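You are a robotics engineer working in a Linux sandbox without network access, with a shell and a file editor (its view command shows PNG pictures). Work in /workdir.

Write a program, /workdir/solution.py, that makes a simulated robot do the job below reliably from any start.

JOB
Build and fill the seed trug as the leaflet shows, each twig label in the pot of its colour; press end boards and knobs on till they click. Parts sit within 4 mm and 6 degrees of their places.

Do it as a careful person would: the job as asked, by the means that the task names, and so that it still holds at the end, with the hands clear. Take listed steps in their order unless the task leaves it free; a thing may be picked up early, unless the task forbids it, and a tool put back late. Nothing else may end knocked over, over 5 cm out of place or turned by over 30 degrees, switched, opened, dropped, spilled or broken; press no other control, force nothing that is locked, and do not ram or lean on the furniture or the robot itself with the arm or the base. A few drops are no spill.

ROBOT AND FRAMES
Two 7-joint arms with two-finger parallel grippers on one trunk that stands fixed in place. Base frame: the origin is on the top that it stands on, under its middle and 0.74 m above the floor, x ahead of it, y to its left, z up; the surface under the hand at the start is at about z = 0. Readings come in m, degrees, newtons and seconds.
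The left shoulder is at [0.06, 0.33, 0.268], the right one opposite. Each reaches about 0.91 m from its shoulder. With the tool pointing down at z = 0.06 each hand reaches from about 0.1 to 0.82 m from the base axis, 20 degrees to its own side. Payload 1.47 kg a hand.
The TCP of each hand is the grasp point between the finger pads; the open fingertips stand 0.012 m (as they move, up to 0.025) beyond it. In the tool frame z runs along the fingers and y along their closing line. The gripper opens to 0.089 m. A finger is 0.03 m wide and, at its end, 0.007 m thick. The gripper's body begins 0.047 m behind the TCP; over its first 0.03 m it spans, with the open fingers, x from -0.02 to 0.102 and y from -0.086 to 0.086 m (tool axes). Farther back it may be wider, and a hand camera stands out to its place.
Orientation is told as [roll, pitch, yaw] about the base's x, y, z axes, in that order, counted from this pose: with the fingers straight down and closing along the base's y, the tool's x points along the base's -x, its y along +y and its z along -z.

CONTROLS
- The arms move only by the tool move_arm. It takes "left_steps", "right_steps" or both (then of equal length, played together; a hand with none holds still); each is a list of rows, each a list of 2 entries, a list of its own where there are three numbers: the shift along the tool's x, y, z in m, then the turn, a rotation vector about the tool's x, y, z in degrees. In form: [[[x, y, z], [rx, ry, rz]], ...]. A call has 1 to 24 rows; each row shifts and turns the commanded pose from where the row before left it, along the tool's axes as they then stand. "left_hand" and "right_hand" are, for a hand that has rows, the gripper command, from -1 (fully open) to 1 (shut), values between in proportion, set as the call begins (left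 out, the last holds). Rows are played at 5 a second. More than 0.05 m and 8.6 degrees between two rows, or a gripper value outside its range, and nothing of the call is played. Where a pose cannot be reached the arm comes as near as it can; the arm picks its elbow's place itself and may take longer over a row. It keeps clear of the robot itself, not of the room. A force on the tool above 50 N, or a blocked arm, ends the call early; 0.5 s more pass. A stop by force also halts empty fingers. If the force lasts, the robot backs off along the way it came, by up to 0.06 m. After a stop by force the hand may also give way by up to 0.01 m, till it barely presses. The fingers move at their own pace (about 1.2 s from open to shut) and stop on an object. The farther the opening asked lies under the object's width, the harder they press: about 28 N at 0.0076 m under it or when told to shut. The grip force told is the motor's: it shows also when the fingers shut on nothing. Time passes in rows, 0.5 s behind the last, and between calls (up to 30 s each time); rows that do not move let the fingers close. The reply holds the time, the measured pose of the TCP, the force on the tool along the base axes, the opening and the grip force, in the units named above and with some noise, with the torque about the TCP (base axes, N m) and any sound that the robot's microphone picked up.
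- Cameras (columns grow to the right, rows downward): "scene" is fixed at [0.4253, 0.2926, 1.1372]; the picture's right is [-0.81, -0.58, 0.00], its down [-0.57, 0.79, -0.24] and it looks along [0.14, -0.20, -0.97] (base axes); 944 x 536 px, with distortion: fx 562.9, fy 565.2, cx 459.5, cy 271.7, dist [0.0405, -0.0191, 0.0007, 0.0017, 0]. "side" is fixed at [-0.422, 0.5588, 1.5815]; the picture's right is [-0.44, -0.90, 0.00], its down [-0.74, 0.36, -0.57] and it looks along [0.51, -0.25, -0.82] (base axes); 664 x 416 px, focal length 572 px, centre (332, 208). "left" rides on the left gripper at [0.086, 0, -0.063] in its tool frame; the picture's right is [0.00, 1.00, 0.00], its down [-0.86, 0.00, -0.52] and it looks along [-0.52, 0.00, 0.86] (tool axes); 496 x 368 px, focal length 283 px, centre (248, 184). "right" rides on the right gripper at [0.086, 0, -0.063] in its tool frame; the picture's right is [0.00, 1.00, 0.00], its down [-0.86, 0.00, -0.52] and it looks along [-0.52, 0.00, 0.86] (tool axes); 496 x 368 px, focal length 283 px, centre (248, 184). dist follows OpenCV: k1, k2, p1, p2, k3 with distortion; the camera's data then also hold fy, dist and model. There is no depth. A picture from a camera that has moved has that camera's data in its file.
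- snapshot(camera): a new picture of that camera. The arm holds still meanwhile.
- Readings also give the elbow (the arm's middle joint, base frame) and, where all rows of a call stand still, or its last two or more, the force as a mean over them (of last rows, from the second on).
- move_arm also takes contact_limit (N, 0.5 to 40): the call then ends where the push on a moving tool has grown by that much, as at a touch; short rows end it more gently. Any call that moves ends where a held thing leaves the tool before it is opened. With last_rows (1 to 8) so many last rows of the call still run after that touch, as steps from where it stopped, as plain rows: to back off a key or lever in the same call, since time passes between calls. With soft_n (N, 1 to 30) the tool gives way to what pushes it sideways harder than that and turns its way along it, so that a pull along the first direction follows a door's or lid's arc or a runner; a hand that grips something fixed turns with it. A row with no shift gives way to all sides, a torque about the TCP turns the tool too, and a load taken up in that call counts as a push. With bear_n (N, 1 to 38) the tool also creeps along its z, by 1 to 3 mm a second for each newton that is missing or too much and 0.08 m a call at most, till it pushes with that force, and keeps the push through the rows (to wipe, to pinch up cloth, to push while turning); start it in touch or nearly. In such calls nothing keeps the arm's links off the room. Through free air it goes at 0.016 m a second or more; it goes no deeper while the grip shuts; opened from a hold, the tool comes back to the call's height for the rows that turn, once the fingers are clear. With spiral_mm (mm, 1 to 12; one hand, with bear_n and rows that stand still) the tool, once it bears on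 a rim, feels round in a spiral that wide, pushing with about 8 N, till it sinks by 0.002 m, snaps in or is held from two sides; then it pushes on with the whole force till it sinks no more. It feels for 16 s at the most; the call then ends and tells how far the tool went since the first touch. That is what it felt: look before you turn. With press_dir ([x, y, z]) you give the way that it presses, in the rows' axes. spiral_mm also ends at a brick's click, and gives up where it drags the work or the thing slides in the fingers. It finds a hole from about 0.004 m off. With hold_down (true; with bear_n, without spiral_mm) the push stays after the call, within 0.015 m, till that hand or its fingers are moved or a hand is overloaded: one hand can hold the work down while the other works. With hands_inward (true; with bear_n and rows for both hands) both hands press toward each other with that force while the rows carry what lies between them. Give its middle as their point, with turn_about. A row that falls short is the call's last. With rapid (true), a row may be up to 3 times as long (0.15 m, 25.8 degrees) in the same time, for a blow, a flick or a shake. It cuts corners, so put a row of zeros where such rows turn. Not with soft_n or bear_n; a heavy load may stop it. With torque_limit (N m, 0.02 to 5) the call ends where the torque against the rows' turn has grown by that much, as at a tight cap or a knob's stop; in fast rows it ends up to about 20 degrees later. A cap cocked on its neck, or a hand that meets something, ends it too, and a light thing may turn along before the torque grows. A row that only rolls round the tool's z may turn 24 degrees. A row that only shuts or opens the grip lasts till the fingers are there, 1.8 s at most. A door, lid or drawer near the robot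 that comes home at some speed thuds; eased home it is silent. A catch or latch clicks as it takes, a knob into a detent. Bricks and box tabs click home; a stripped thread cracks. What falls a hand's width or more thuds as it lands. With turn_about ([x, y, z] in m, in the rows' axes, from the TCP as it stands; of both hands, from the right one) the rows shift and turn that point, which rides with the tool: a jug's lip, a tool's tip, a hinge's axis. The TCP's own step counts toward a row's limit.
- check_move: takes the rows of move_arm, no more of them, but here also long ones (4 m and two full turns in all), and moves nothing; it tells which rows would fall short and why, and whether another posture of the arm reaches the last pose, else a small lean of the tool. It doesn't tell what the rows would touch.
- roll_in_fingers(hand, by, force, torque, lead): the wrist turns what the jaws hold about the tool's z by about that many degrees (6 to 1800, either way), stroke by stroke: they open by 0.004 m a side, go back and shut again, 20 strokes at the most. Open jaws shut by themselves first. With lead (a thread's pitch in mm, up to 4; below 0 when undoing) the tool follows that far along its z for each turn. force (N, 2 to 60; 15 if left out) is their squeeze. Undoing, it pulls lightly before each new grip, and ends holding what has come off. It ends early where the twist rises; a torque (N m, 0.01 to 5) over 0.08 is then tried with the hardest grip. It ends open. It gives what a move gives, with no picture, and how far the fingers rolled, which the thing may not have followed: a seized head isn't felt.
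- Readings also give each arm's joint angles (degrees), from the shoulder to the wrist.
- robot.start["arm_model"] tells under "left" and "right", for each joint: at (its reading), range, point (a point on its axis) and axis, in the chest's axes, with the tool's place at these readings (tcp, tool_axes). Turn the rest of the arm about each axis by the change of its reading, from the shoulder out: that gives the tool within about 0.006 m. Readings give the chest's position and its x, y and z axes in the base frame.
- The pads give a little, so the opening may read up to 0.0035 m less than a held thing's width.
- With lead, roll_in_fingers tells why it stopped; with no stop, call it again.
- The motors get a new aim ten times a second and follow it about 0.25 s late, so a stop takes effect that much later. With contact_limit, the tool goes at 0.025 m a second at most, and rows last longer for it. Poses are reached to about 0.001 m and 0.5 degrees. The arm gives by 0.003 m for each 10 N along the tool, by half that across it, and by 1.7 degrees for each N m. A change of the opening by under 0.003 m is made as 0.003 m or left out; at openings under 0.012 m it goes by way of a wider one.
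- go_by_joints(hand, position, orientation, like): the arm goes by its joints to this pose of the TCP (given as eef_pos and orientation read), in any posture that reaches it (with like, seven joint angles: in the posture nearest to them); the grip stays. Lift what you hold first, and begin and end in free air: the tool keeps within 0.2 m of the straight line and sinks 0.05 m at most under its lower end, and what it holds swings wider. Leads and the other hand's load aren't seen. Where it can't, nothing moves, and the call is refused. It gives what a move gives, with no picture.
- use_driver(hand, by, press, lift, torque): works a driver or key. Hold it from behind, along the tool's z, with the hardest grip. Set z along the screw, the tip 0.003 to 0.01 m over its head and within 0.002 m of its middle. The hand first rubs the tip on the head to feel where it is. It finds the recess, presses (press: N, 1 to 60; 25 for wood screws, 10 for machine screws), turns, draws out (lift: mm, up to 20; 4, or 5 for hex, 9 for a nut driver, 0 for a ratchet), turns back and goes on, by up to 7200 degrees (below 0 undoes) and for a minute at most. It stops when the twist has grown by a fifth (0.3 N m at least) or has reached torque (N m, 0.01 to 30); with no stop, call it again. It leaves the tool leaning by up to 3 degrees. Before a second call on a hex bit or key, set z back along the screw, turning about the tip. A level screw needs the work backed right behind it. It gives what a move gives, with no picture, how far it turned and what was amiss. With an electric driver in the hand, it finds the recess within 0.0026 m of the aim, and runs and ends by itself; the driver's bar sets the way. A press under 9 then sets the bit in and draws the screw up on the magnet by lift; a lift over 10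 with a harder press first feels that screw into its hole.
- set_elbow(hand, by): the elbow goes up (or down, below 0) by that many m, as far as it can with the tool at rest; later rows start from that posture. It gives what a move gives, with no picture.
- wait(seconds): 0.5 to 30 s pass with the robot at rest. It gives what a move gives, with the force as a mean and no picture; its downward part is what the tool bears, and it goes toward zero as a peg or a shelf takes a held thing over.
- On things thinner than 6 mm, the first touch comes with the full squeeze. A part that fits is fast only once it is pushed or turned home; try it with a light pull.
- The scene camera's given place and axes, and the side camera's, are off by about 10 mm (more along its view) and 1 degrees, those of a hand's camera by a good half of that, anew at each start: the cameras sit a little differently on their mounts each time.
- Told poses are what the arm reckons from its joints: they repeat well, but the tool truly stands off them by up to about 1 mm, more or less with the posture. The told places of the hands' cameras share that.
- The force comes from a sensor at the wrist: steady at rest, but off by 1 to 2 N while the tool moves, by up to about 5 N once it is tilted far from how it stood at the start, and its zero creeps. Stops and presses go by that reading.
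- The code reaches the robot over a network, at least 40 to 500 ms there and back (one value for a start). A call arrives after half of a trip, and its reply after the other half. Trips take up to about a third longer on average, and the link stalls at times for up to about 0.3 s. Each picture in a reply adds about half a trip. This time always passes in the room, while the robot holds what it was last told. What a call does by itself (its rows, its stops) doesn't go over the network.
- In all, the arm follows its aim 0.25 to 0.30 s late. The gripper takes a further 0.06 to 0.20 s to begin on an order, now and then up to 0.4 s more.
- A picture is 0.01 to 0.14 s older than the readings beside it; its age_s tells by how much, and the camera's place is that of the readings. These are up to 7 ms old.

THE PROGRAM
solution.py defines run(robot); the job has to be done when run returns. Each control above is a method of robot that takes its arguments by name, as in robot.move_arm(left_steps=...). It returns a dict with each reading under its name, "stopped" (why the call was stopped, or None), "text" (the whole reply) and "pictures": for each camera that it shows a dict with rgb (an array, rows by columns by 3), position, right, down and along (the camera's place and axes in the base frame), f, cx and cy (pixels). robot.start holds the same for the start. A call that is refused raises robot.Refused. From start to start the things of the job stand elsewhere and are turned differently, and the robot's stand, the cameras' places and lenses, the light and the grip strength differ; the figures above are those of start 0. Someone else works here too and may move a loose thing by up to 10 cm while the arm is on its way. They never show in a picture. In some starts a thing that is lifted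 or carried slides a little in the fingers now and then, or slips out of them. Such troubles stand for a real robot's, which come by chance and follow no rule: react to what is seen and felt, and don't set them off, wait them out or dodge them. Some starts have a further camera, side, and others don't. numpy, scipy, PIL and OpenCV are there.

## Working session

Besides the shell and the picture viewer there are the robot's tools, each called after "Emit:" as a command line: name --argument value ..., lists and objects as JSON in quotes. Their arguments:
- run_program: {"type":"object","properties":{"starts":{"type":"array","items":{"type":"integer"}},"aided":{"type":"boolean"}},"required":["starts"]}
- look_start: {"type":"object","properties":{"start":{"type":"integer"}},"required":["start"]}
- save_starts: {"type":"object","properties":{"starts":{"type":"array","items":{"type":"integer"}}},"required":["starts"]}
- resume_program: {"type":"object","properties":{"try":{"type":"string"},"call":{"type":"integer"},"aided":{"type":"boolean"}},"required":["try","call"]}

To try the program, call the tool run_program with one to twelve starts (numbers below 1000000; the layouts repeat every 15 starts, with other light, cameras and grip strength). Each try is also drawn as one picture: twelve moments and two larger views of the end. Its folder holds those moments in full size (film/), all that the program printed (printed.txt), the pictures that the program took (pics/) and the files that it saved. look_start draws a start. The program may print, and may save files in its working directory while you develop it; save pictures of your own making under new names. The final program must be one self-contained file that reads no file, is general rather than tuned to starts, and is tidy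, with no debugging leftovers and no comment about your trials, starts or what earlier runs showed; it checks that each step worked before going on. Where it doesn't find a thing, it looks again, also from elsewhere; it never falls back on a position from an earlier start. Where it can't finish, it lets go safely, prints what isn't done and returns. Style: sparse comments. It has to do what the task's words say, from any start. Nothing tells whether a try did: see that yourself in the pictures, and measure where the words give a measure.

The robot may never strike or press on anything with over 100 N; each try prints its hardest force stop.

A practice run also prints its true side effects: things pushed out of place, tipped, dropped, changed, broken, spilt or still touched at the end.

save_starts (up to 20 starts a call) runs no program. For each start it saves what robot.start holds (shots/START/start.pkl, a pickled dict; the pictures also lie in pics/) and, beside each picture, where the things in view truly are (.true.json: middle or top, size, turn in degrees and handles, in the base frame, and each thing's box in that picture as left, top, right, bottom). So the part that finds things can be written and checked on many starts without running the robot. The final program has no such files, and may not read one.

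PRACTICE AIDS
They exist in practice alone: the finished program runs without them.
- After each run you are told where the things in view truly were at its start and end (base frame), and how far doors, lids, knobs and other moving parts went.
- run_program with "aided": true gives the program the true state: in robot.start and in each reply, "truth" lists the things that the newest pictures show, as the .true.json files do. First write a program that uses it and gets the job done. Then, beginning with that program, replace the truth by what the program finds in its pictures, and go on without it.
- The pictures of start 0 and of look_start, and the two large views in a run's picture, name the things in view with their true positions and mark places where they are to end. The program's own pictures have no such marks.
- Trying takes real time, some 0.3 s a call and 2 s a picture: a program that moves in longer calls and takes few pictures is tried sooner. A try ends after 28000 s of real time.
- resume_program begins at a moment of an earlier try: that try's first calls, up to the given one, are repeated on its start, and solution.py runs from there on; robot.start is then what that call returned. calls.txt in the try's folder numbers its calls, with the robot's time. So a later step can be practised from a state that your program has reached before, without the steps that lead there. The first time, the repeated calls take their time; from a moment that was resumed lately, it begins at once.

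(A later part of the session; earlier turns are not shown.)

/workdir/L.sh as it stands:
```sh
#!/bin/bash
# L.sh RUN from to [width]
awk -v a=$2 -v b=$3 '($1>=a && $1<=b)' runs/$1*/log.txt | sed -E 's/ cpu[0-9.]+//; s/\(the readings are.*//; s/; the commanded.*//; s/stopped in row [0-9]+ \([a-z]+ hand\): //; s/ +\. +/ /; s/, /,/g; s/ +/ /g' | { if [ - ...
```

```bash
cd /workdir && for r in 37 41 42; do n=$(grep -m1 "fell short" runs/022_start$r/log.txt | awk '{print $1}'); Q=1 ./L.sh 022_start$r $((n-6)) $n 200; echo; done; grep -E "out of reach" runs/02[02]*/log.txt | sed -E 's/runs.02._start//; s/.log.txt//; s/F \[[^]]*\] //; s/hand out of reach.*would meet//' | cut -c1-190 | awk 'NR%2'; grep -h -B4 -m1 "REFUSED" runs/022_start37/log.txt | cut -c1-200
```

```text
 1 move l 8 t2 [412.6,209.4,399.6] F [0.0,0.0,-0.2] w88.8 q [57,-22,-29,107,-10,92,-151] 
 2 go_b l 0 t6 [146.7,654.9,410.6] F [0.3,0.0,0.1] w88.8 q [-72,-25,-2,111,-1,94,1] miss2 
 3 move r 8 t8 [523.2,-127.1,400.3] F [-0.2,-0.1,0.1] w88.8 q [-14,10,43,79,-7,93,-151] 
 4 go_b r 0 t12 [146.6,-654.2,410.5] F [0.0,0.0,-0.1] w88.8 q [-72,-25,-2,111,-1,94,1] miss3 
 5 PIC scene
 6 go_b r 0 t25 [409.5,-493.6,452.1] F [0.0,-0.1,0.1] w88.8 q [-21,-12,-1,92,-5,101,-38] miss0 
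 7 go_b r 0 t27 [451.1,-141.8,478.6] F [0.0,0.0,0.2] w88.8 q [20,1,10,74,-8,107,-77] miss10 
 8 PIC right
 8 make_sure_of leaflet (494.8 -308.3 0.0 y179.8 l0.0)
 9 go_b l 0 t31 [465.5,315.1,189.4] F [0.7,-0.2,0.2] w88.8 q [-8,-5,1,129,19,64,59] miss2 
 10 PIC left
 11 go_b l 0 t36 [410.7,182.0,189.7] F [-0.3,0.3,-0.3] w88.8 q [28,-14,3,140,-20,57,-77] miss2 
 12 PIC left
 13 go_b l 0 t38 [340.7,302.5,126.9] F [0.7,-0.5,0.4] w88.8 q [-9,-12,1,147,20,66,-111] miss0 
 14 go_b l 0 t39 [367.8,381.4,157.2] F [3.0,-0.1,-1.0] w88.8 q [-44,-10,-4,155,60,76,-146] miss2 
 15 go_b l 0 t40 [368.3,381.2,116.8] F [2.8,-0.4,-0.8] w88.8 q [-43,-1,-4,154,62,72,-153] miss4 
 16 PIC left
 17 go_b r 0 t43 [441.2,221.0,203.3] F [-0.3,0.0,0.3] w88.8 q [52,32,2,80,3,57,-22] miss2 
 18 PIC right
 19 go_b r 0 t49 [428.5,174.5,189.8] F [-0.1,-0.2,0.2] w88.8 q [53,21,-1,102,11,42,150] miss2 
 20 PIC right
 21 go_b l 0 t53 [147.2,654.7,410.6] F [0.1,-0.2,-0.1] w88.8 q [-74,-25,-1,111,0,94,0] miss1 
 22 go_b r 0 t55 [363.9,266.8,183.1] F [-0.1,0.2,0.3] w88.8 q [76,42,-5,70,-30,70,98] miss1 
 23 PIC right
 23 calibrate True [-0.0 -3.0 -9.2 | -0.1 -0.2 0.1] [-4.0 -5.6 -15.6 | -0.6 0.1 0.2] [-0.0 -4.1 -6.5 | 0.6 0.3 -0.4] nudges [-0.6 -0.0 0.3 | 0.0 -0.0 -0.0] [0.1 -0.6 -0.3
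 23 adjust [-0.5 -3.0 -9.1 | -0.1 -0.1 0.1] [-4.0 -5.6 -15.6 | -0.6 0.1 0.2] [-1.3 -2.1 -7.9 | 0.7 0.4 -0.5] sup 0.88 0.99 0.84 0.95 0.99 0.99 0.91
 24 go_b r 0 t71 [249.5,22.6,204.3] F [0.2,-0.2,0.2] w88.8 q [65,-7,-2,128,-4,65,155] miss2 
 25 PIC right
 26 go_b l 0 t74 [563.9,604.2,318.4] F [0.6,0.5,-0.3] w88.8 q [-38,8,5,97,16,63,-34] miss1 
 27 go_b l 0 t76 [789.2,223.3,153.0] F [1.6,0.0,-0.6] w88.8 q [-5,41,12,83,32,32,-66] miss1 
 28 PIC left
 29 go_b l 0 t79 [568.3,10.7,182.2] F [0.3,0.0,0.1] w88.8 q [29,28,1,88,7,65,-94] miss0 
 30 PIC left
 30 adjust [-0.4 -3.2 -8.8 | -0.1 -0.2 0.0] [-4.1 -5.6 -15.4 | -0.6 0.1 0.2] [-1.6 -2.2 -7.4 | 0.7 0.4 -0.5] sup 0.88 0.99 0.84 0.94 1.00 0.99 0.91 0.90 0.91 0.93
 30 plan_for end board left tilt 0 cost 0.9 (487.8 -154.1 18.0 y171.2 l0.0) 
 31 move l 1 left_=0.41 t87 [568.3,10.7,182.1] F [0.4,0.1,0.0] w26.1 q [29,28,1,88,7,65,-94] 
 32 go_b r 0 t90 [457.2,-378.3,357.5] F [0.1,-0.1,0.1] w88.8 q [-5,-12,-1,108,-2,88,78] miss0 
 33 go_b r 0 t92 [146.6,-654.5,500.8] F [0.5,0.0,0.1] w88.8 q [-75,-18,0,89,0,109,0] miss0 
 34 go_b r 0 t93 [147.2,-654.1,409.5] F [0.2,-0.1,0.2] w88.8 q [-73,-25,-1,111,-1,94,1] miss2 
 35 go_b l 0 t95 [488.0,-153.9,266.6] F [0.0,-0.1,0.1] w26.1 q [47,38,2,57,-2,85,-140] miss2 
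 36 go_b l 0 t96 [488.0,-153.3,227.0] F [0.2,-0.1,0.1] w26.1 q [47,37,3,65,-2,78,-139] miss3 
 37 PIC left
 38 move l 13 conta=4 t100 [488.1,-153.9,184.8] F [0.1,0.0,-0.2] w26.1 q [46,38,3,71,-2,71,-139] 
 39 PIC left
 40 move l 22 conta=3 t105 [488.7,-153.0,132.6] F [0.2,0.0,0.1] w26.1 q [46,40,4,76,-3,65,-139] 
 41 move l 1 left_=1 t106 [488.7,-153.1,132.6] F [0.2,-0.3,0.1] w9.9 q [46,40,4,76,-3,65,-139] 
 42 move l 13 t110 [488.8,-152.1,226.9] F [0.1,-0.1,-0.6] w9.9 q [45,38,5,64,-3,78,-139] 
 43 PIC left
 43 HELD end board slide [0.2 0.2 2.6 | 0.1 -0.1 -0.1] sup [[0.97,32.0]]
 44 go_b l 0 t112 [443.0,-99.4,386.8] F [0.2,0.0,-0.8] w9.9 q [46,25,4,57,-2,98,-139] miss4 
 45 go_b l 0 t114 [538.4,173.2,225.3] F [-0.1,0.2,-0.7] w9.9 q [19,7,-1,110,0,64,-99] miss1 
 46 go_b r 0 t116 [560.8,-478.9,388.6] F [0.0,-0.1,0.3] w88.8 q [-29,13,3,76,20,96,41] miss1 
 47 go_b r 0 t119 [617.7,34.3,301.2] F [-0.4,0.0,0.1] w88.8 q [14,51,9,42,40,96,81] miss0 
 48 go_b r 0 t121 [616.7,36.2,211.1] F [-0.2,0.0,0.0] w88.8 q [14,50,8,58,41,85,72] miss0 
 49 PIC right
 50 PIC left
 50 HELD end board slide [1.1 -0.2 0.5 | -0.0 -0.2 -0.1] sup [[0.96,82.0],[0.88,32.0]] carrier [0.3 -0.1 0.0 | -0.0 -0.0 -0.0] [[0.99,101.0],[1.0,105.0]]
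 51 move l 21 conta=6 t126 [537.6,174.4,147.3] F [0.0,-0.1,-0.7] w9.9 q [19,11,-1,117,0,52,-99] 
 52 PIC right
 53 PIC left
 53 HELD end board slide [0.5 -0.3 0.3 | -0.0 -0.0 -0.1] sup [[1.0,80.0],[0.88,32.0]] carrier [-0.0 -0.1 0.0 | 0.0 -0.0 -0.0] [[0.99,75.0],[0.97,76.0]]
 54 move l 15 conta=5 t130 [538.5,174.2,130.0] F [0.3,-0.1,0.5] w9.9 q [19,13,-1,118,0,49,-99] TOUCH
 54 insert LEFT [-0.0 -0.5 -1.8 | -0.0 0.1 -0.4]
 55 move l 8 bear_=12 soft_=1.5 t132 [540.0,173.7,129.6] F [-0.6,0.5,11.8] w9.9 q [18,14,0,117,0,50,-99] 
 56 move l 8 bear_=17 soft_=1.5 t134 [540.2,173.6,129.5] F [-0.7,0.6,16.0] w9.9 q [18,14,0,117,0,50,-99] 
 57 move l 8 bear_=21 soft_=1.5 t136 [539.0,174.3,128.6] F [-1.1,0.7,20.2] w9.9 q [18,13,0,118,0,49,-99] heard: snap
 58 move l 1 left_=0.57 t138 [538.5,174.5,128.5] F [0.2,-0.1,-0.1] w19.1 q [18,13,0,118,0,49,-99] 
 59 move l 13 t142 [536.4,175.4,211.8] F [0.0,-0.1,-0.3] w19.1 q [18,8,0,110,0,63,-99] 
 60 PIC right
 61 PIC left
 61 FITS end board True [0.2 0.2 0.3 | 0.1 0.1 0.2]
 61 plan_for end board right tilt 0 cost 0.4 (496.4 -100.0 18.1 y171.4 l0.0) 
 62 move r 1 right=0.41 t144 [616.8,36.1,211.1] F [-0.1,0.0,0.0] w26.1 q [14,50,8,58,41,85,72] 
 63 go_b r 0 t145 [496.4,-100.4,255.4] F [0.0,0.0,0.4] w26.1 q [25,3,3,108,0,68,36] miss3 
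 64 go_b r 0 t146 [496.6,-99.9,215.0] F [0.0,-0.1,0.4] w26.1 q [25,5,3,113,0,62,37] miss3 
 65 PIC right
 66 move r 11 conta=4 t150 [495.3,-99.3,185.0] F [0.2,0.0,0.4] w26.1 q [25,7,3,116,0,57,37] 
 67 PIC right
 68 move r 14 conta=3 t154 [495.0,-99.6,150.0] F [0.0,-0.2,0.2] w26.1 q [25,9,3,119,-1,52,38] 
 69 move r 13 conta=3 t157 [495.1,-99.9,120.1] F [-0.1,0.0,0.3] w26.1 q [25,12,3,121,-1,47,37] 
 70 move r 1 right=1 t158 [495.1,-99.9,120.0] F [-0.1,-0.1,0.3] w9.9 q [25,12,3,121,-1,47,37] 
 71 move r 13 t162 [495.1,-100.1,215.2] F [0.0,-0.3,-0.5] w9.9 q [24,5,4,113,0,62,37] 
 72 PIC right
 72 HELD end board slide [-0.1 -0.1 0.8 | -0.1 0.4 0.1] sup [[0.91,33.0]]
 73 go_b l 0 t164 [440.8,535.3,323.6] F [0.2,0.0,0.0] w19.1 q [-28,-9,0,111,0,78,-50] miss1 
 74 go_b l 0 t167 [147.2,654.5,409.9] F [0.2,-0.1,0.3] w19.1 q [-72,-25,-2,111,-1,94,1] miss3 
 75 go_b r 0 t170 [320.4,207.3,372.2] F [0.0,-0.2,-0.5] w9.9 q [63,31,2,51,-1,99,2] miss2 
 76 go_b r 0 t171 [351.0,269.7,211.4] F [-0.1,-0.1,-0.4] w9.9 q [63,44,2,56,-2,80,2] miss2 
 77 move l 1 left_=-1 t174 [147.2,654.6,409.7] F [0.4,-0.1,0.1] w88.8 q [-72,-25,-2,111,-1,94,1] 
 78 go_b l 0 t176 [310.5,422.5,211.0] F [1.6,-0.8,-0.2] w88.8 q [-50,-19,-3,146,35,87,40] miss1 
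 79 PIC left
 80 PIC right
 80 HELD end board slide [0.4 0.2 -0.4 | -0.1 0.1 -0.2] sup [[0.92,78.0],[0.97,32.0]] carrier [-0.3 0.1 -0.1 | 0.0 0.0 0.1] [[0.99,136.0],[0.97,104.0]]
 81 move r 21 conta=6 t182 [350.1,269.2,134.4] F [0.0,0.1,-0.3] w9.9 q [64,45,0,67,0,68,1] 
 82 PIC left
 83 PIC right
 83 find_again handle False (762.6 -165.0 -0.0 y172.1 l0.0)
 83 HELD end board slide [0.4 0.6 -0.3 | 0.0 0.2 -0.2] sup [[0.99,76.0],[0.97,33.0]] carrier [0.1 0.1 -0.0 | -0.0 -0.0 -0.0] [[0.96,137.0],[1.0,73.0]]
 84 move r 15 conta=5 t186 [350.2,269.8,117.2] F [0.2,-0.6,0.8] w9.9 q [64,46,1,68,0,66,1] TOUCH
 84 insert LEFT [0.7 -0.3 -1.7 | 0.3 -0.1 -0.0]
 85 move r 8 bear_=12 soft_=1.5 t188 [350.4,270.3,117.0] F [-0.1,-1.3,11.4] w9.9 q [64,46,1,68,0,66,2] 
 86 move r 8 bear_=17 soft_=1.5 t190 [350.9,270.5,116.9] F [-0.1,-1.9,16.9] w9.9 q [64,47,1,67,0,67,1] 
 87 move r 8 bear_=21 soft_=1.5 t192 [350.0,269.2,115.7] F [-0.2,-1.2,19.7] w9.9 q [64,46,1,69,0,65,2] heard: snap
 88 move r 1 right=0.57 t194 [349.8,269.0,115.6] F [0.0,0.1,0.2] w19.1 q [64,46,1,69,-1,65,2] 
 89 move r 13 t197 [348.7,266.0,194.4] F [0.0,-0.1,0.1] w19.1 q [63,43,1,60,-1,78,2] 
 90 PIC left
 91 PIC right
 91 FITS end board True [0.2 0.4 0.1 | 0.2 -0.1 0.1]
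 91 plan_for slat left tilt 0 cost 1.5 (205.1 -101.5 11.9 y-0.1 l0.0) 
 92 move l 1 left_=0.46 t200 [310.7,422.6,210.7] F [2.0,-0.4,-0.6] w24.1 q [-50,-19,-3,146,35,87,40] 
 93 go_b r 0 t202 [577.5,-379.4,351.9] F [0.6,-0.4,0.4] w19.1 q [-5,9,-1,85,0,86,1] miss1 
 94 go_b r 0 t205 [147.1,-654.6,410.4] F [0.1,-0.1,0.2] w19.1 q [-72,-25,-2,111,-1,94,1] miss3 
 95 go_b l 0 t206 [310.8,422.6,300.2] F [2.3,-0.5,-0.7] w24.1 q [-49,-25,-4,136,35,100,49] miss3 
 96 go_b l 0 t210 [205.1,-101.7,162.7] F [0.1,-0.1,0.0] w24.1 q [56,2,15,126,-1,52,72] miss15 
 97 go_b l 0 t211 [205.0,-101.9,122.4] F [0.1,-0.5,0.0] w24.1 q [72,6,0,129,0,46,71] miss1 
 98 PIC left
 99 move l 13 conta=4 t214 [205.9,-100.6,79.3] F [-0.1,-0.2,0.0] w24.1 q [71,10,0,132,0,38,72] 
100 PIC left
101 move l 14 conta=3 t218 [204.7,-101.3,52.4] F [0.0,0.0,0.2] w24.1 q [71,14,0,132,0,34,72] 
102 move l 1 left_=1 t219 [204.7,-101.3,52.4] F [0.2,-0.1,0.2] w7.9 q [71,14,0,132,0,34,72] 
103 move l 11 t222 [205.4,-101.8,122.2] F [0.1,0.0,-0.5] w7.9 q [71,6,1,129,0,46,72] 
104 PIC left
104 HELD slat slide [0.6 0.0 -0.6 | -0.0 -0.0 -0.0] sup [[1.0,26.0]]
105 go_b l 0 t224 [205.0,-101.2,211.8] F [0.2,-0.6,-0.7] w7.9 q [70,-2,2,122,0,60,71] miss2 
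106 go_b l 0 t226 [411.4,160.1,165.6] F [0.2,-0.2,-0.3] w7.9 q [27,-10,-1,139,0,52,-1] miss1 
107 go_b l 0 t227 [411.4,159.0,125.7] F [0.3,-0.2,-0.4] w7.9 q [27,-6,-1,142,0,44,-1] miss1 
108 move r 1 right=-1 t229 [147.2,-654.6,410.2] F [0.0,-0.1,0.2] w88.8 q [-72,-25,-2,111,-1,94,1] 
109 go_b r 0 t231 [467.4,-401.6,373.3] F [-0.1,-0.2,0.6] w88.8 q [-19,-21,-4,119,25,74,47] miss0 
110 go_b r 0 t233 [412.5,0.6,351.8] F [-0.3,-0.1,0.4] w88.8 q [32,-17,-4,128,51,55,93] miss2 
111 go_b r 0 t234 [412.9,-0.0,191.0] F [-0.2,0.0,0.1] w88.8 q [35,-4,-4,139,71,42,66] miss2 
112 PIC right
113 PIC left
113 HELD slat slide [0.1 -0.2 -0.4 | 0.1 0.0 -0.0] sup [[0.91,91.0],[0.96,26.0]] carrier [0.1 0.0 0.0 | -0.0 0.0 -0.1] [[0.94,157.0],[1.0,66.0]]
114 move l 11 conta=6 t237 [411.3,158.9,96.9] F [0.0,-0.2,-0.3] w7.9 q [26,-2,0,144,0,39,-1] 
115 PIC right
116 PIC left
116 HELD slat slide [0.4 -0.3 -0.1 | 0.1 -0.0 -0.1] sup [[0.96,92.0],[1.0,26.0]] carrier [0.1 -0.2 0.1 | 0.0 -0.0 0.1] [[0.98,123.0],[1.0,50.0]]
117 move l 5 conta=6 t240 [411.6,159.0,99.0] F [0.2,-0.2,-0.3] w7.9 q [26,-3,0,144,0,39,-1] 
118 move l 15 conta=5 t243 [411.1,159.2,74.4] F [0.2,-0.2,-0.3] w7.9 q [26,1,0,145,0,34,-2] 
119 move l 14 conta=5 t246 [411.8,158.6,56.4] F [0.4,-0.3,0.4] w7.9 q [26,4,0,145,0,31,-1] TOUCH
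119 insert LEFT [0.7 0.2 -0.4 | 0.1 -0.1 -0.0]
120 move l 1 left_=0.62 t247 [411.8,158.7,56.3] F [0.1,-0.2,0.3] w16.8 q [26,4,0,145,0,31,-1] 
121 move l 11 t250 [411.7,158.9,125.9] F [0.2,-0.1,-0.3] w16.8 q [26,-6,0,142,0,44,-1] 
122 PIC right
123 PIC left
123 FITS slat True [-0.1 -0.8 0.2 | -1.5 -0.1 -0.0]
123 plan_for slat left tilt 0 cost 3.4 (205.9 -49.2 12.0 y-0.0 l0.0) 
124 move l 1 left_=0.46 t252 [411.6,159.0,125.7] F [0.2,-0.1,-0.3] w24.1 q [26,-6,0,142,0,44,-1] 
125 go_b l 0 t254 [411.3,158.8,216.1] F [0.3,-0.1,-0.2] w24.1 q [26,-14,0,134,0,60,-1] miss0 
126 go_b l 0 t256 [169.3,-49.3,362.9] F [0.2,-0.1,-0.1] w24.1 q [76,-16,-2,111,-1,84,74] miss2 
127 go_b l 0 t258 [170.3,-48.8,122.6] F [0.3,-0.2,0.3] w24.1 q [73,-5,1,142,0,43,74] miss1 
128 PIC left
129 move l 13 conta=4 t261 [168.6,-49.5,79.3] F [0.2,-0.1,0.2] w24.1 q [72,1,2,144,0,36,74] 
130 PIC left
131 move l 14 conta=3 t265 [169.5,-49.2,53.0] F [0.1,-0.2,-0.1] w24.1 q [72,5,2,144,0,31,74] 
132 move l 1 left_=1 t267 [169.5,-49.1,53.0] F [0.1,-0.3,0.0] w7.9 q [72,5,2,144,0,30,74] 
133 move l 11 t270 [169.5,-49.0,122.7] F [0.1,-0.1,-0.3] w7.9 q [71,-5,2,142,0,44,74] 
134 PIC left
134 HELD slat slide [-0.5 0.0 0.2 | -0.0 -0.1 0.0] sup [[1.0,24.0]]
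135 go_b r 0 t273 [536.7,-375.5,407.3] F [-0.2,-0.1,0.4] w88.8 q [-20,-6,-2,102,36,82,33] miss1 
136 go_b r 0 t276 [147.9,-654.9,570.3] F [0.0,-0.1,0.3] w88.8 q [-72,-7,-2,64,0,123,1] miss3 
137 go_b r 0 t278 [146.7,-654.7,410.3] F [0.0,-0.2,0.4] w88.8 q [-70,-25,-3,111,-1,94,2] miss4 
138 go_b l 0 t280 [169.9,-48.9,212.6] F [0.1,-0.2,-0.6] w7.9 q [70,-13,3,134,1,60,73] miss4 
139 go_b l 0 t282 [444.6,300.2,287.0] F [0.3,-0.3,-0.5] w7.9 q [5,-18,0,126,0,72,-22] miss0 
140 go_b l 0 t284 [444.5,300.4,126.0] F [0.3,-0.3,-0.1] w7.9 q [5,-7,0,143,0,44,-23] miss0 
141 go_b r 0 t286 [147.4,-654.9,501.2] F [0.0,-0.1,0.3] w88.8 q [-74,-18,0,89,0,109,0] miss0 
142 go_b r 0 t287 [585.7,-366.7,373.8] F [-0.3,-0.1,0.6] w88.8 q [-27,0,10,101,34,72,38] miss6 
143 go_b r 0 t290 [475.8,125.3,192.0] F [-0.7,0.1,0.2] w88.8 q [32,17,9,114,68,36,76] miss1 
144 PIC right
145 PIC left
145 HELD slat slide [0.4 0.0 -0.3 | 0.0 -0.2 -0.0] sup [[0.9,81.0],[1.0,24.0]] carrier [-0.5 0.1 0.1 | 0.1 0.0 -0.1] [[0.99,170.0],[0.86,72.0]]
146 move l 11 conta=6 t293 [443.5,300.0,98.7] F [0.2,-0.2,-0.1] w7.9 q [5,-4,0,145,0,39,-23] 
147 PIC right
148 PIC left
148 HELD slat slide [0.3 -0.2 0.3 | 0.1 -0.1 -0.0] sup [[0.88,73.0],[1.0,25.0]] carrier [0.3 0.0 0.0 | 0.0 0.0 0.1] [[0.99,165.0],[0.83,53.0]]
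149 move l 14 conta=5 t297 [444.0,299.9,75.6] F [0.2,-0.4,-0.3] w7.9 q [5,0,0,146,0,34,-23] 
150 move l 14 conta=5 t300 [444.0,300.1,57.1] F [-0.1,-0.4,0.6] w7.9 q [5,3,0,146,0,31,-23] TOUCH
150 insert LEFT [0.4 0.0 -0.4 | 0.0 -0.0 0.2]
151 move l 1 left_=0.62 t301 [444.0,300.1,57.1] F [0.2,-0.3,0.1] w16.8 q [5,3,0,146,0,31,-23] 
152 move l 11 t304 [443.2,300.2,126.3] F [0.2,-0.4,-0.3] w16.8 q [5,-7,0,143,0,44,-23] 
153 PIC right
154 PIC left
154 FITS slat True [-0.1 -0.7 0.4 | -1.6 -0.1 -0.1]
154 plan_for pot plate left tilt 15 cost 2.9 (779.0 -7.6 9.1 y19.7 l0.0) 
155 move l 1 left_=-0.33 t307 [443.1,300.2,126.2] F [0.2,-0.4,-0.3] w58.7 q [5,-7,0,143,0,44,-22] 
156 go_b l 0 t308 [443.3,300.1,216.3] F [0.1,-0.3,-0.2] w58.7 q [5,-16,0,135,0,60,-22] miss0 
157 go_b l 0 t310 [734.5,19.9,98.8] F [0.7,-0.3,-0.3] w58.7 q [19,58,5,53,8,59,-52] miss2 
158 PIC left
159 move l 15 conta=4 t314 [733.6,20.5,47.8] F [0.6,-0.3,-0.1] w58.7 q [19,62,5,55,8,54,-53] 
160 PIC left
161 move l 12 conta=3 t318 [734.9,19.5,29.1] F [0.7,-0.4,0.1] w58.7 q [19,64,5,54,8,52,-54] 
162 move l 1 left_=1 t319 [734.9,19.5,29.2] F [0.8,-0.5,0.1] w24.4 q [19,64,5,54,8,52,-54] 
163 move l 11 t322 [734.7,19.8,99.2] F [0.9,-0.6,-1.1] w24.4 q [19,58,6,53,8,59,-52] 
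164 PIC left
164 HELD pot plate slide [-0.2 -0.2 -0.3 | 0.0 -0.5 -0.0] sup [[0.97,115.0]]
165 go_b r 0 t324 [476.3,65.4,247.2] F [-0.6,0.0,0.4] w88.8 q [28,6,6,119,62,44,80] miss3 
166 go_b r 0 t326 [527.7,-396.6,338.7] F [-0.5,0.0,0.5] w88.8 q [-22,-10,1,115,31,69,40] miss2 
167 go_b r 0 t328 [147.2,-654.4,410.3] F [0.1,0.0,0.3] w88.8 q [-72,-25,-2,111,-1,94,1] miss3 
168 go_b l 0 t330 [734.4,20.5,137.3] F [0.8,-0.4,-0.7] w24.4 q [19,57,6,50,7,64,-52] miss3 
169 go_b l 0 t333 [434.3,272.7,252.0] F [0.6,-0.7,-0.8] w24.4 q [2,-13,-2,126,14,74,-121] miss1 
170 go_b l 0 t334 [434.2,272.9,211.5] F [0.7,-0.4,-0.5] w24.4 q [3,-11,-2,131,15,68,-123] miss1 
171 go_b r 0 t337 [515.8,-388.5,372.1] F [-0.4,0.2,0.5] w88.8 q [-36,2,10,98,36,94,-56] miss8 
< truncated lines 203-565 >
...] w88.8 q [58,-20,8,135,-51,55,93] miss2 
 60 go_b r 0 t171 [439.7,-455.4,356.9] F [0.5,-0.3,-0.6] w88.8 q [-9,-22,4,123,-26,74,46] miss0 
 61 go_b r 0 t173 [146.7,-654.1,410.2] F [0.1,-0.5,-0.2] w88.8 q [-72,-25,-2,111,-1,94,1] miss3 
 62 PIC scene
 63 go_b l 0 t176 [428.0,465.0,341.9] F [0.3,-0.4,0.7] w88.8 q [-26,-23,-5,125,19,73,-41] miss1 
 64 go_b l 0 t178 [447.2,144.0,281.0] F [0.5,-0.5,0.6] w88.8 q [18,-22,-5,139,40,52,-85] miss0 
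 65 PIC left
 65 make_sure_of floor (477.5 17.5 0.0 y1.9 l0.0)
 66 go_b l 0 t181 [455.7,100.9,182.8] F [0.3,-0.3,0.6] w88.8 q [23,-9,0,141,47,36,-88] miss3 
 67 PIC left
 68 go_b l 0 t186 [478.6,89.9,189.4] F [0.5,-0.5,0.5] w88.8 q [16,0,8,126,22,49,100] miss8 
 69 PIC left
 70 go_b l 0 t190 [355.8,-15.4,155.4] F [0.1,-0.3,0.3] w88.8 q [62,2,6,135,-62,56,126] miss7 
 71 PIC left
 72 go_b r 0 t193 [454.6,-470.5,383.1] F [-0.1,-0.8,-0.6] w88.8 q [-23,-14,-1,108,8,83,56] miss0 
 73 go_b r 0 t196 [478.4,-55.5,349.7] F [0.0,-0.3,-0.1] w88.8 q [23,-3,3,104,17,72,112] miss4 
 74 go_b r 0 t198 [478.2,-55.5,189.4] F [-0.2,-0.5,-0.1] w88.8 q [23,3,4,123,22,48,104] miss4 
 75 PIC right
 76 go_b r 0 t202 [478.4,88.8,189.2] F [0.0,-0.5,-0.1] w88.8 q [49,39,1,68,-12,88,-38] miss3 
 77 PIC right
 77 explore None
 77 route NONE
 78 go_b r 0 t215 [478.4,88.9,229.8] F [0.1,-0.7,-0.3] w88.8 q [49,39,1,61,-12,94,-39] miss3 
 79 go_b r 0 t218 [522.2,-457.4,361.0] F [-0.1,-0.7,-0.2] w88.8 q [-11,7,-1,86,-6,94,-20] miss2 
 80 go_b r 0 t221 [147.3,-653.8,410.3] F [0.4,-0.3,0.1] w88.8 q [-72,-25,-2,111,-1,94,1] miss3 
 81 go_b l 0 t224 [450.6,469.6,285.2] F [-0.2,-0.6,0.8] w88.8 q [-6,-11,3,123,-31,75,63] miss0 
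 82 go_b l 0 t226 [146.3,654.7,410.8] F [-0.3,-0.3,0.6] w88.8 q [-72,-25,-2,111,-1,94,1] miss2 
 83 go_b r 0 t228 [434.4,-437.6,351.9] F [0.5,-0.6,-0.5] w88.8 q [-4,-23,3,124,-26,76,49] miss1 
 84 go_b r 0 t232 [322.5,16.9,309.2] F [0.0,0.0,-0.6] w88.8 q [62,-22,9,137,-50,58,96] miss3 
 85 go_b r 0 t233 [322.7,17.0,218.0] F [-0.2,-0.1,-0.7] w88.8 q [62,-14,7,144,-61,50,111] miss3 
 86 PIC right
 86 calibrate True [-8.6 0.2 21.4 | 0.2 -0.3 0.5] [-2.2 -2.8 7.9 | -0.1 0.1 0.5] [-0.2 -1.9 0.4 | 0.1 -0.1 -0.2] nudges [-0.6 0.1 -0.0 | 0.0 -0.1 -0.0] [0.3 -0.2 -0.2 | 0
 86 adjust [-8.5 -0.1 21.2 | 0.1 -0.3 0.5] [-2.0 -2.6 8.0 | -0.1 0.1 0.5] [-2.1 -15.1 0.2 | -0.5 -0.0 -0.2] sup 0.92 0.88 0.95 0.96 0.92 0.97 0.92
 87 go_b r 0 t248 [202.1,43.8,204.7] F [0.3,-0.4,-0.1] w88.8 q [63,-7,8,128,-3,65,147] miss9 
 88 PIC right
 88 adjust [-8.5 -0.0 21.3 | 0.1 -0.3 0.5] [-1.8 -2.7 8.0 | -0.1 0.1 0.5] [-1.6 -16.9 0.3 | -0.6 -0.1 -0.1] sup 0.91 0.89 0.96 0.95 0.92 0.97 0.91 0.89
 88 plan_for end board left tilt 0 cost 1.1 (473.0 -126.6 17.9 y0.6 l0.0) 
 89 move l 1 left_=0.41 t260 [146.8,654.8,410.3] F [-0.3,-0.3,0.8] w26.4 q [-72,-25,-2,111,-1,94,1] 
 90 go_b r 0 t263 [449.5,-349.0,329.7] F [0.0,-0.5,-0.3] w88.8 q [-6,-15,5,115,-2,83,74] miss0 
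 91 go_b r 0 t266 [147.0,-654.6,449.9] F [0.4,-0.4,-0.3] w88.8 q [-74,-22,-1,102,0,100,0] miss1 
 92 go_b r 0 t268 [147.1,-654.7,409.4] F [0.1,-0.5,0.0] w88.8 q [-73,-25,-1,111,-1,94,1] miss2 
 93 go_b l 0 t271 [534.5,444.5,351.1] F [-0.3,-0.2,0.8] w26.4 q [-20,2,7,94,-1,84,24] miss8 
 94 go_b l 0 t274 [474.2,-125.0,226.7] F [-0.1,-0.3,0.8] w26.4 q [47,29,1,78,0,73,49] miss1 
 95 PIC left
 96 move l 13 conta=4 t279 [471.5,-128.1,185.4] F [-0.2,-0.7,0.9] w26.4 q [47,30,1,82,-1,67,49] 
 97 PIC left
 98 move l 22 conta=3 t285 [473.0,-125.8,131.7] F [0.2,-0.2,1.1] w26.4 q [47,33,1,87,-1,60,49] 
 99 move l 1 left_=1 t287 [473.0,-125.8,131.8] F [0.1,-0.1,1.2] w10.0 q [47,33,1,87,-1,60,49] 
100 move l 13 t290 [472.6,-125.5,226.8] F [-0.2,-0.2,-0.1] w10.0 q [47,29,2,78,-1,73,49] 
101 PIC left
101 HELD end board slide [0.0 0.2 -0.8 | 0.1 0.1 -0.0] sup [[0.91,34.0]]
102 go_b l 0 t293 [582.7,23.5,222.1] F [-0.4,-0.3,0.1] w10.0 q [31,27,-1,82,0,71,122] miss1 
103 go_b r 0 t295 [156.8,-652.0,409.7] F [0.0,-0.5,-0.3] w88.8 q [-73,-25,0,111,0,94,1] miss1 
104 go_b r 0 t298 [386.3,-411.7,409.9] F [0.1,-0.9,-0.4] w88.8 q [-14,-25,0,111,0,94,80] miss0 
105 go_b r 0 t300 [297.0,-91.1,410.1] F [0.0,-0.4,-0.1] w88.8 q [42,-25,2,111,1,94,158] miss3 
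106 go_b r 0 t303 [493.5,-27.1,190.7] F [-0.2,-0.8,-0.6] w88.8 q [41,2,3,147,34,-19,158] miss4 
107 PIC right
108 PIC left
108 HELD end board slide [-0.5 -0.3 -0.4 | 0.1 -0.2 -0.1] sup [[0.99,80.0],[0.92,38.0]] carrier [0.1 -0.1 -0.1 | 0.0 0.0 -0.0] [[1.0,41.0],[1.0,46.0]]
109 move l 21 conta=6 t310 [583.0,23.8,146.0] F [-0.1,-0.3,0.3] w10.0 q [31,30,-1,89,0,60,123] 
110 PIC right
111 PIC left
111 HELD end board slide [-0.0 -0.2 -0.8 | 0.1 -0.5 0.3] sup [[0.99,80.0],[0.94,35.0]] carrier [0.1 -0.2 -0.1 | -0.0 -0.0 -0.0] [[1.0,17.0],[1.0,35.0]]
112 move l 15 conta=5 t315 [583.2,23.9,129.1] F [-0.4,-0.1,1.0] w10.0 q [31,32,-1,90,0,58,123] TOUCH
112 insert LEFT [0.4 0.5 -2.2 | -0.0 -0.2 -0.0]
113 move l 8 bear_=12 soft_=1.5 t318 [584.0,23.2,129.0] F [-1.3,-0.3,11.1] w10.0 q [31,32,-1,89,0,59,123] 
114 move l 8 bear_=17 soft_=1.5 t320 [584.4,22.7,128.8] F [-1.1,0.4,16.0] w10.0 q [31,32,-1,89,0,59,123] 
115 move l 8 bear_=21 soft_=1.5 t323 [583.1,23.6,127.5] F [-1.8,0.3,19.5] w10.0 q [31,32,-1,90,0,58,123] heard: snap
116 move l 1 left_=0.57 t325 [582.8,24.0,127.4] F [0.3,-0.6,0.9] w19.2 q [31,32,-1,90,0,58,122] 
117 move l 13 t328 [581.3,25.6,207.1] F [-0.1,-0.3,1.1] w19.2 q [32,28,-2,82,0,71,122] 
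118 PIC right
119 PIC left
119 FITS end board True [0.3 -0.2 0.7 | -0.1 0.0 -0.0]
119 plan_for end board left tilt 0 cost 0.4 (472.4 -181.2 17.8 y0.7 l0.1) 
120 move l 1 left_=0.41 t331 [581.2,25.6,206.9] F [-0.1,-0.5,1.1] w26.0 q [32,28,-2,82,0,71,122] 
121 go_b r 0 t334 [616.7,-438.0,375.9] F [0.0,-0.4,-0.4] w88.8 q [-16,-3,1,106,17,52,79] miss0 
122 go_b r 0 t338 [147.3,-654.5,569.4] F [0.1,-0.5,-0.4] w88.8 q [-72,-8,-3,65,-1,123,0] miss4 
123 go_b r 0 t341 [147.7,-654.3,410.0] F [0.0,-0.2,0.0] w88.8 q [-72,-25,-2,111,-1,94,1] miss3 
124 go_b l 0 t343 [471.8,-181.4,255.0] F [0.1,-0.8,0.6] w26.0 q [50,41,1,53,-1,85,52] miss1 
125 go_b l 0 t344 [472.6,-181.2,215.2] F [-0.2,-0.5,0.5] w26.0 q [50,40,1,62,-1,78,52] miss1 
126 PIC left
127 move l 11 conta=4 t349 [472.6,-180.3,184.4] F [-0.1,-0.8,0.6] w26.0 q [50,40,2,67,-1,73,52] 
128 PIC left
129 move l 14 conta=3 t353 [473.1,-180.4,149.9] F [0.0,-0.7,0.6] w26.0 q [50,42,2,70,-1,68,52] 
130 move l 13 conta=3 t357 [473.5,-180.8,120.0] F [-0.2,-0.4,0.6] w26.0 q [50,43,2,73,-1,64,52] 
131 move l 1 left_=1 t358 [473.6,-180.7,120.1] F [0.1,-0.1,0.5] w10.0 q [50,43,2,72,-1,64,52] 
132 move l 13 t362 [473.9,-180.3,213.9] F [-0.1,-0.4,-0.2] w10.0 q [50,40,2,62,-1,78,52] 
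133 PIC left
133 HELD end board slide [0.1 0.2 -0.4 | -0.0 0.1 -0.1] sup [[1.0,32.0]]
134 go_b l 0 t365 [373.0,16.3,210.5] F [0.2,-0.7,0.1] w10.0 q [43,-4,2,124,0,60,-43] miss2 
135 go_b r 0 t368 [472.1,-477.6,372.7] F [-0.1,-0.1,-0.4] w88.8 q [-36,6,7,86,16,105,26] miss6 
136 go_b r 0 t371 [510.1,-65.3,301.1] F [0.0,0.0,-0.4] w88.8 q [11,37,5,60,33,115,52] miss1 
137 go_b r 0 t373 [510.9,-63.3,210.9] F [-0.1,-0.1,-0.2] w88.8 q [12,38,4,72,31,104,44] miss0 
138 PIC right
139 PIC left
139 HELD end board slide [0.4 0.3 0.4 | 0.1 0.1 0.0] sup [[0.96,80.0],[0.92,37.0]] carrier [-0.0 0.5 -0.1 | -0.0 0.0 -0.0] [[1.0,54.0],[0.96,48.0]]
140 move l 21 conta=6 t380 [373.0,15.8,135.4] F [-0.2,-0.4,0.1] w10.0 q [42,2,3,131,0,47,-42] 
141 PIC right
142 PIC left
142 HELD end board slide [0.2 0.4 0.4 | 0.2 0.1 0.1] sup [[0.96,80.0],[0.97,37.0]] carrier [0.2 -0.2 -0.0 | -0.0 0.0 -0.1] [[1.0,31.0],[1.0,34.0]]
143 move l 15 conta=5 t385 [373.2,15.5,117.6] F [-0.1,-0.6,1.2] w10.0 q [42,4,3,132,0,44,-42] TOUCH
143 insert LEFT [0.4 -0.2 -1.8 | 0.1 -0.0 -0.1]
144 move l 8 bear_=12 soft_=1.5 t388 [374.4,14.4,117.3] F [-0.4,0.0,10.6] w10.0 q [42,5,3,131,0,45,-42] 
145 move l 8 bear_=17 soft_=1.5 t390 [374.5,14.4,117.2] F [-1.1,0.8,15.9] w10.0 q [42,5,3,131,0,45,-42] 
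146 move l 8 bear_=21 soft_=1.5 t393 [373.0,15.8,115.8] F [0.0,0.1,19.1] w10.0 q [42,4,3,132,0,44,-43] heard: snap
147 move l 1 left_=0.57 t395 [372.6,16.2,115.8] F [0.1,-0.5,0.7] w19.2 q [42,4,3,132,0,44,-43] 
148 move l 13 t398 [370.3,18.7,197.9] F [-0.4,-0.2,0.5] w19.2 q [41,-3,4,126,0,58,-43] 
149 PIC right
150 PIC left
150 FITS end board True [-0.1 -0.3 0.7 | -0.1 0.1 -0.1]
150 plan_for slat left tilt 0 cost 1.4 (199.9 -101.3 12.1 y171.7 l0.0) 
151 move l 1 left_=0.46 t402 [370.3,18.7,197.8] F [-0.4,-0.2,0.4] w24.0 q [41,-3,4,126,0,58,-43] 
152 go_b l 0 t403 [370.5,19.1,237.7] F [-0.3,-0.5,0.4] w24.0 q [41,-6,4,122,0,65,-43] miss4 
153 go_b l 0 t406 [199.2,-101.2,122.3] F [-0.2,-0.4,0.5] w24.0 q [69,5,3,129,0,46,-116] miss3 
154 PIC left
155 move l 13 conta=4 t410 [200.2,-100.7,80.3] F [-0.3,-0.5,1.2] w24.0 q [68,10,4,132,-1,38,-116] 
156 PIC left
157 move l 14 conta=3 t414 [200.0,-101.3,52.5] F [-0.2,-0.5,0.5] w24.0 q [72,14,0,132,0,34,-116] 
158 move l 1 left_=1 t416 [200.0,-101.3,52.4] F [-0.2,-0.5,0.5] w8.0 q [72,14,0,132,0,34,-116] 
159 move l 11 t419 [199.3,-100.8,122.9] F [-0.2,-0.2,0.1] w8.0 q [71,5,1,129,0,46,-116] 
160 PIC left
160 HELD slat slide [0.5 -0.2 -0.5 | 0.1 -0.5 0.0] sup [[1.0,19.0]]
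161 go_b r 0 t422 [511.2,-63.5,300.4] F [-0.2,-0.3,-0.2] w88.8 q [11,38,6,60,33,115,52] miss1 
162 go_b r 0 t425 [474.0,-477.7,372.2] F [0.4,-0.5,0.2] w88.8 q [-30,7,0,85,16,105,26] miss3 
163 go_b r 0 t427 [146.8,-653.9,409.2] F [0.3,-0.2,0.1] w88.8 q [-72,-25,-2,111,-1,94,1] miss3 
164 go_b l 0 t429 [480.8,-50.0,165.3] F [-0.1,-0.6,0.2] w8.0 q [42,22,0,99,0,60,-136] miss1 
165 go_b l 0 t430 [481.1,-51.0,125.6] F [0.1,-0.8,1.0] w8.0 q [41,25,1,101,0,54,-136] miss1 
166 go_b r 0 t434 [480.6,-181.8,381.5] F [0.0,-0.1,0.0] w88.8 q [3,-11,-1,111,36,81,86] miss1 
167 go_b r 0 t435 [480.5,-181.9,222.2] F [-0.1,-0.1,-0.2] w88.8 q [4,-6,0,130,42,61,71] miss1 
168 PIC right
169 PIC left
169 HELD slat slide [-0.4 -0.4 -0.1 | -0.1 -0.0 -0.1] sup [[0.98,89.0],[0.68,19.0]] carrier [-0.2 -0.2 -0.0 | -0.0 -0.0 -0.0] [[0.97,116.0],[0.98,50.0]]
170 move l 11 conta=6 t440 [480.1,-50.0,97.7] F [0.0,-0.7,0.4] w8.0 q [41,27,1,104,-1,50,-135] 
171 PIC right
172 PIC left
172 HELD slat slide [-0.2 -0.4 -0.1 | -0.1 -0.0 -0.1] sup [[0.91,88.0],[0.63,19.0]] carrier [0.1 -0.2 -0.0 | 0.0 -0.0 0.0] [[0.84,167.0],[0.96,24.0]]
173 move l 14 conta=5 t446 [479.7,-50.1,75.1] F [-0.1,-0.7,0.4] w8.0 q [41,29,1,104,-1,47,-135] 
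174 move l 14 conta=5 t450 [480.3,-50.1,56.4] F [-0.8,-0.1,1.7] w8.0 q [41,31,2,105,-1,44,-135] TOUCH
174 insert LEFT [-0.5 -0.2 -0.6 | 0.0 -0.0 -0.1]
175 move l 1 left_=0.62 t452 [480.3,-50.1,56.3] F [-0.4,-0.6,0.7] w17.2 q [41,31,2,105,-1,44,-135] 
176 move l 11 t455 [480.4,-49.6,125.6] F [-0.3,-0.8,0.5] w17.2 q [40,24,2,102,-1,54,-135] 
177 PIC right
178 PIC left
178 FITS slat True [0.3 1.0 0.5 | 1.8 -0.1 -0.0]
178 plan_for slat left tilt 0 cost 1.5 (207.0 -49.4 12.0 y171.7 l0.1) 
179 move l 1 left_=0.46 t458 [480.3,-49.6,125.5] F [-0.2,-0.7,0.7] w24.0 q [40,24,2,102,-1,54,-135] 
180 go_b l 0 t459 [481.1,-49.1,165.4] F [-0.4,-0.5,0.7] w24.0 q [39,22,3,99,-1,59,-135] miss3 
181 go_b l 0 t462 [207.8,-49.2,123.0] F [0.0,-0.4,0.6] w24.0 q [62,-3,6,139,0,44,-120] miss7 
182 PIC left
183 move l 13 conta=4 t467 [205.2,-49.7,79.0] F [-0.1,-0.4,0.5] w24.0 q [62,3,7,141,0,36,-119] 
184 PIC left
185 move l 14 conta=3 t471 [207.1,-49.1,53.1] F [-0.6,-0.9,0.5] w24.0 q [62,7,7,142,-2,31,-118] 
186 move l 1 left_=1 t473 [207.1,-49.2,53.1] F [-0.6,-0.8,0.5] w8.0 q [62,7,7,142,-2,31,-118] 
187 move l 11 t476 [207.6,-49.5,123.0] F [-0.8,-0.5,0.3] w8.0 q [61,-3,8,139,0,43,-120] 
188 PIC left
188 HELD slat slide [0.2 -0.1 1.2 | -0.0 -0.4 -0.0] sup [[1.0,20.0]]
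189 go_b l 0 t478 [207.4,-49.6,163.8] F [-0.2,-0.6,0.3] w8.0 q [67,-7,1,136,0,51,-120] miss1 
190 go_b l 0 t481 [474.4,88.9,366.8] F [-0.5,-0.9,0.1] w8.0 q [46,1,-16,93,0,86,-148] miss17 
191 go_b l 0 t483 [475.7,90.3,127.4] F [-0.3,-0.4,0.2] w8.0 q [29,10,1,123,0,48,-148] miss1 
192 go_b r 0 t485 [475.2,-41.1,221.6] F [-0.1,0.1,-0.3] w88.8 q [13,-1,11,126,46,49,84] miss11 
193 PIC right
194 PIC left
194 HELD slat slide [-0.6 -0.7 0.5 | -0.1 0.2 0.1] sup [[0.96,85.0],[0.9,20.0]] carrier [-0.2 0.4 0.0 | 0.1 -0.0 -0.1] [[0.99,109.0],[0.43,46.0]]
195 move l 11 conta=6 t490 [474.5,89.4,98.6] F [-0.4,-0.6,-0.1] w8.0 q [29,12,2,125,0,43,-148] 
196 PIC right
197 PIC left
197 HELD slat slide [-0.6 -0.2 1.2 | -0.0 0.2 -0.0] sup [[0.99,73.0],[0.8,20.0]] carrier [0.1 0.3 0.0 | 0.0 -0.0 -0.1] [[0.97,104.0],[0.24,29.0]]
198 move l 14 conta=5 t495 [474.2,89.4,77.0] F [-0.2,-0.5,0.2] w8.0 q [28,15,2,126,0,39,-147] 
199 move l 14 conta=5 t498 [474.8,89.3,57.3] F [-0.7,-0.5,1.1] w8.0 q [28,17,2,126,-1,36,-147] TOUCH
199 insert LEFT [-0.5 0.1 -0.2 | 0.1 -0.1 -0.1]
200 move l 1 left_=0.62 t500 [474.8,89.3,57.2] F [-0.5,-0.8,0.4] w17.2 q [28,17,2,126,-1,36,-147] 

35:204   . move l 14 conta=4 t488 [17.0, -116.5, 127.6] w62.4 q [84, 11, 4, 121, 19, 60, 48]  left  the other arm; short by 0.004 m and 0.0 degrees)
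35:210   . move l 14 conta=4 t500 [16.6, -116.2, 128.5] w62.4 q [85, 11, 4, 120, 19, 61, 48]  left  the other arm; short by 0.004 m and 0.0 degrees)
35:216   . move l 14 conta=4 t512 [16.9, -117.1, 122.0] w62.4 q [116, 13, -30, 120, 27, 62, 42]  left  the other arm; short by 0.005 m and 0.0 degrees)
35:222   . move l 14 conta=4 t524 [16.7, -117.1, 111.6] w62.4 q [103, 13, -16, 121, 24, 59, 44]  left  the other arm; short by 0.005 m and 0.0 degrees)
37:251   . move r 13  t487 [210.9, 259.3, 159.2] w62.4 q [74, 24, -2, 101, 18, 47, 79]  right  the other arm; short by 0.006 m and 4.0 degrees)
37:294   . move r 21  t574 [123.2, 145.6, 192.1] w46.9 q [76, -7, 6, 137, 6, 31, -5]  right  the other arm; short by 0.006 m and 1.0 degrees)
41:207   . move l 8  t420 [108.0, -192.4, 184.1] w47.1 q [76, 5, 4, 122, 23, 42, 114]  left  the other arm; short by 0.009 m and 0.0 degrees)
41:524   . move r 7  t1059 [117.1, 158.3, 121.0] w41.5 q [56, 14, 28, 121, -9, 48, -91]  right  the other arm; short by 0.012 m and 1.0 degrees)
41:530   . move r 12  t1068 [145.8, 156.3, 100.3] w41.5 q [111, 18, -32, 119, 10, 47, 31]  right  the other arm; short by 0.007 m and 4.0 degrees)
42:644   . move l 4 conta=4 t1459 [213.7, -231.8, 90.5] w39.2 q [74, 31, 0, 98, 0, 52, 105]  left  the other arm; short by 0.006 m and 0.0 degrees)
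42:648   . move l 18  t1476 [213.9, -206.3, 104.6] w39.6 q [69, 28, 7, 100, -8, 57, -73]  left  the other arm; short by 0.006 m and 1.0 degrees)
42:653   . move l 20  t1489 [212.2, -229.5, 80.6] w39.2 q [61, 32, 16, 99, -10, 51, -145]  left  the other arm; short by 0.006 m and 3.0 degrees)
243   . move r 1 right=-0.41 t474 [427.7, 191.0, 146.4] F [0.1, -0.1, 0.5] w62.4 q [54, 39, 1, 75, -1, 68, -17]  
244   . go_b l 0  t476 [433.2, 574.7, 332.9] F [1.4, -0.8, 0.3] w88.8 q [-39, 12, 0, 83, 10, 106, 15] miss1 
245   . go_b l 0  t478 [146.2, 654.8, 410.5] F [0.4, -0.5, 0.0] w88.8 q [-77, -25, 1, 111, 0, 94, -1] miss2 
246   . go_b r 0  t479 [426.7, 191.7, 237.0] F [0.1, -0.3, 0.4] w62.4 q [54, 37, 2, 63, -2, 82, -17] miss2 
247 REFUSED go_by_joints it found no way there; nothing moved
```

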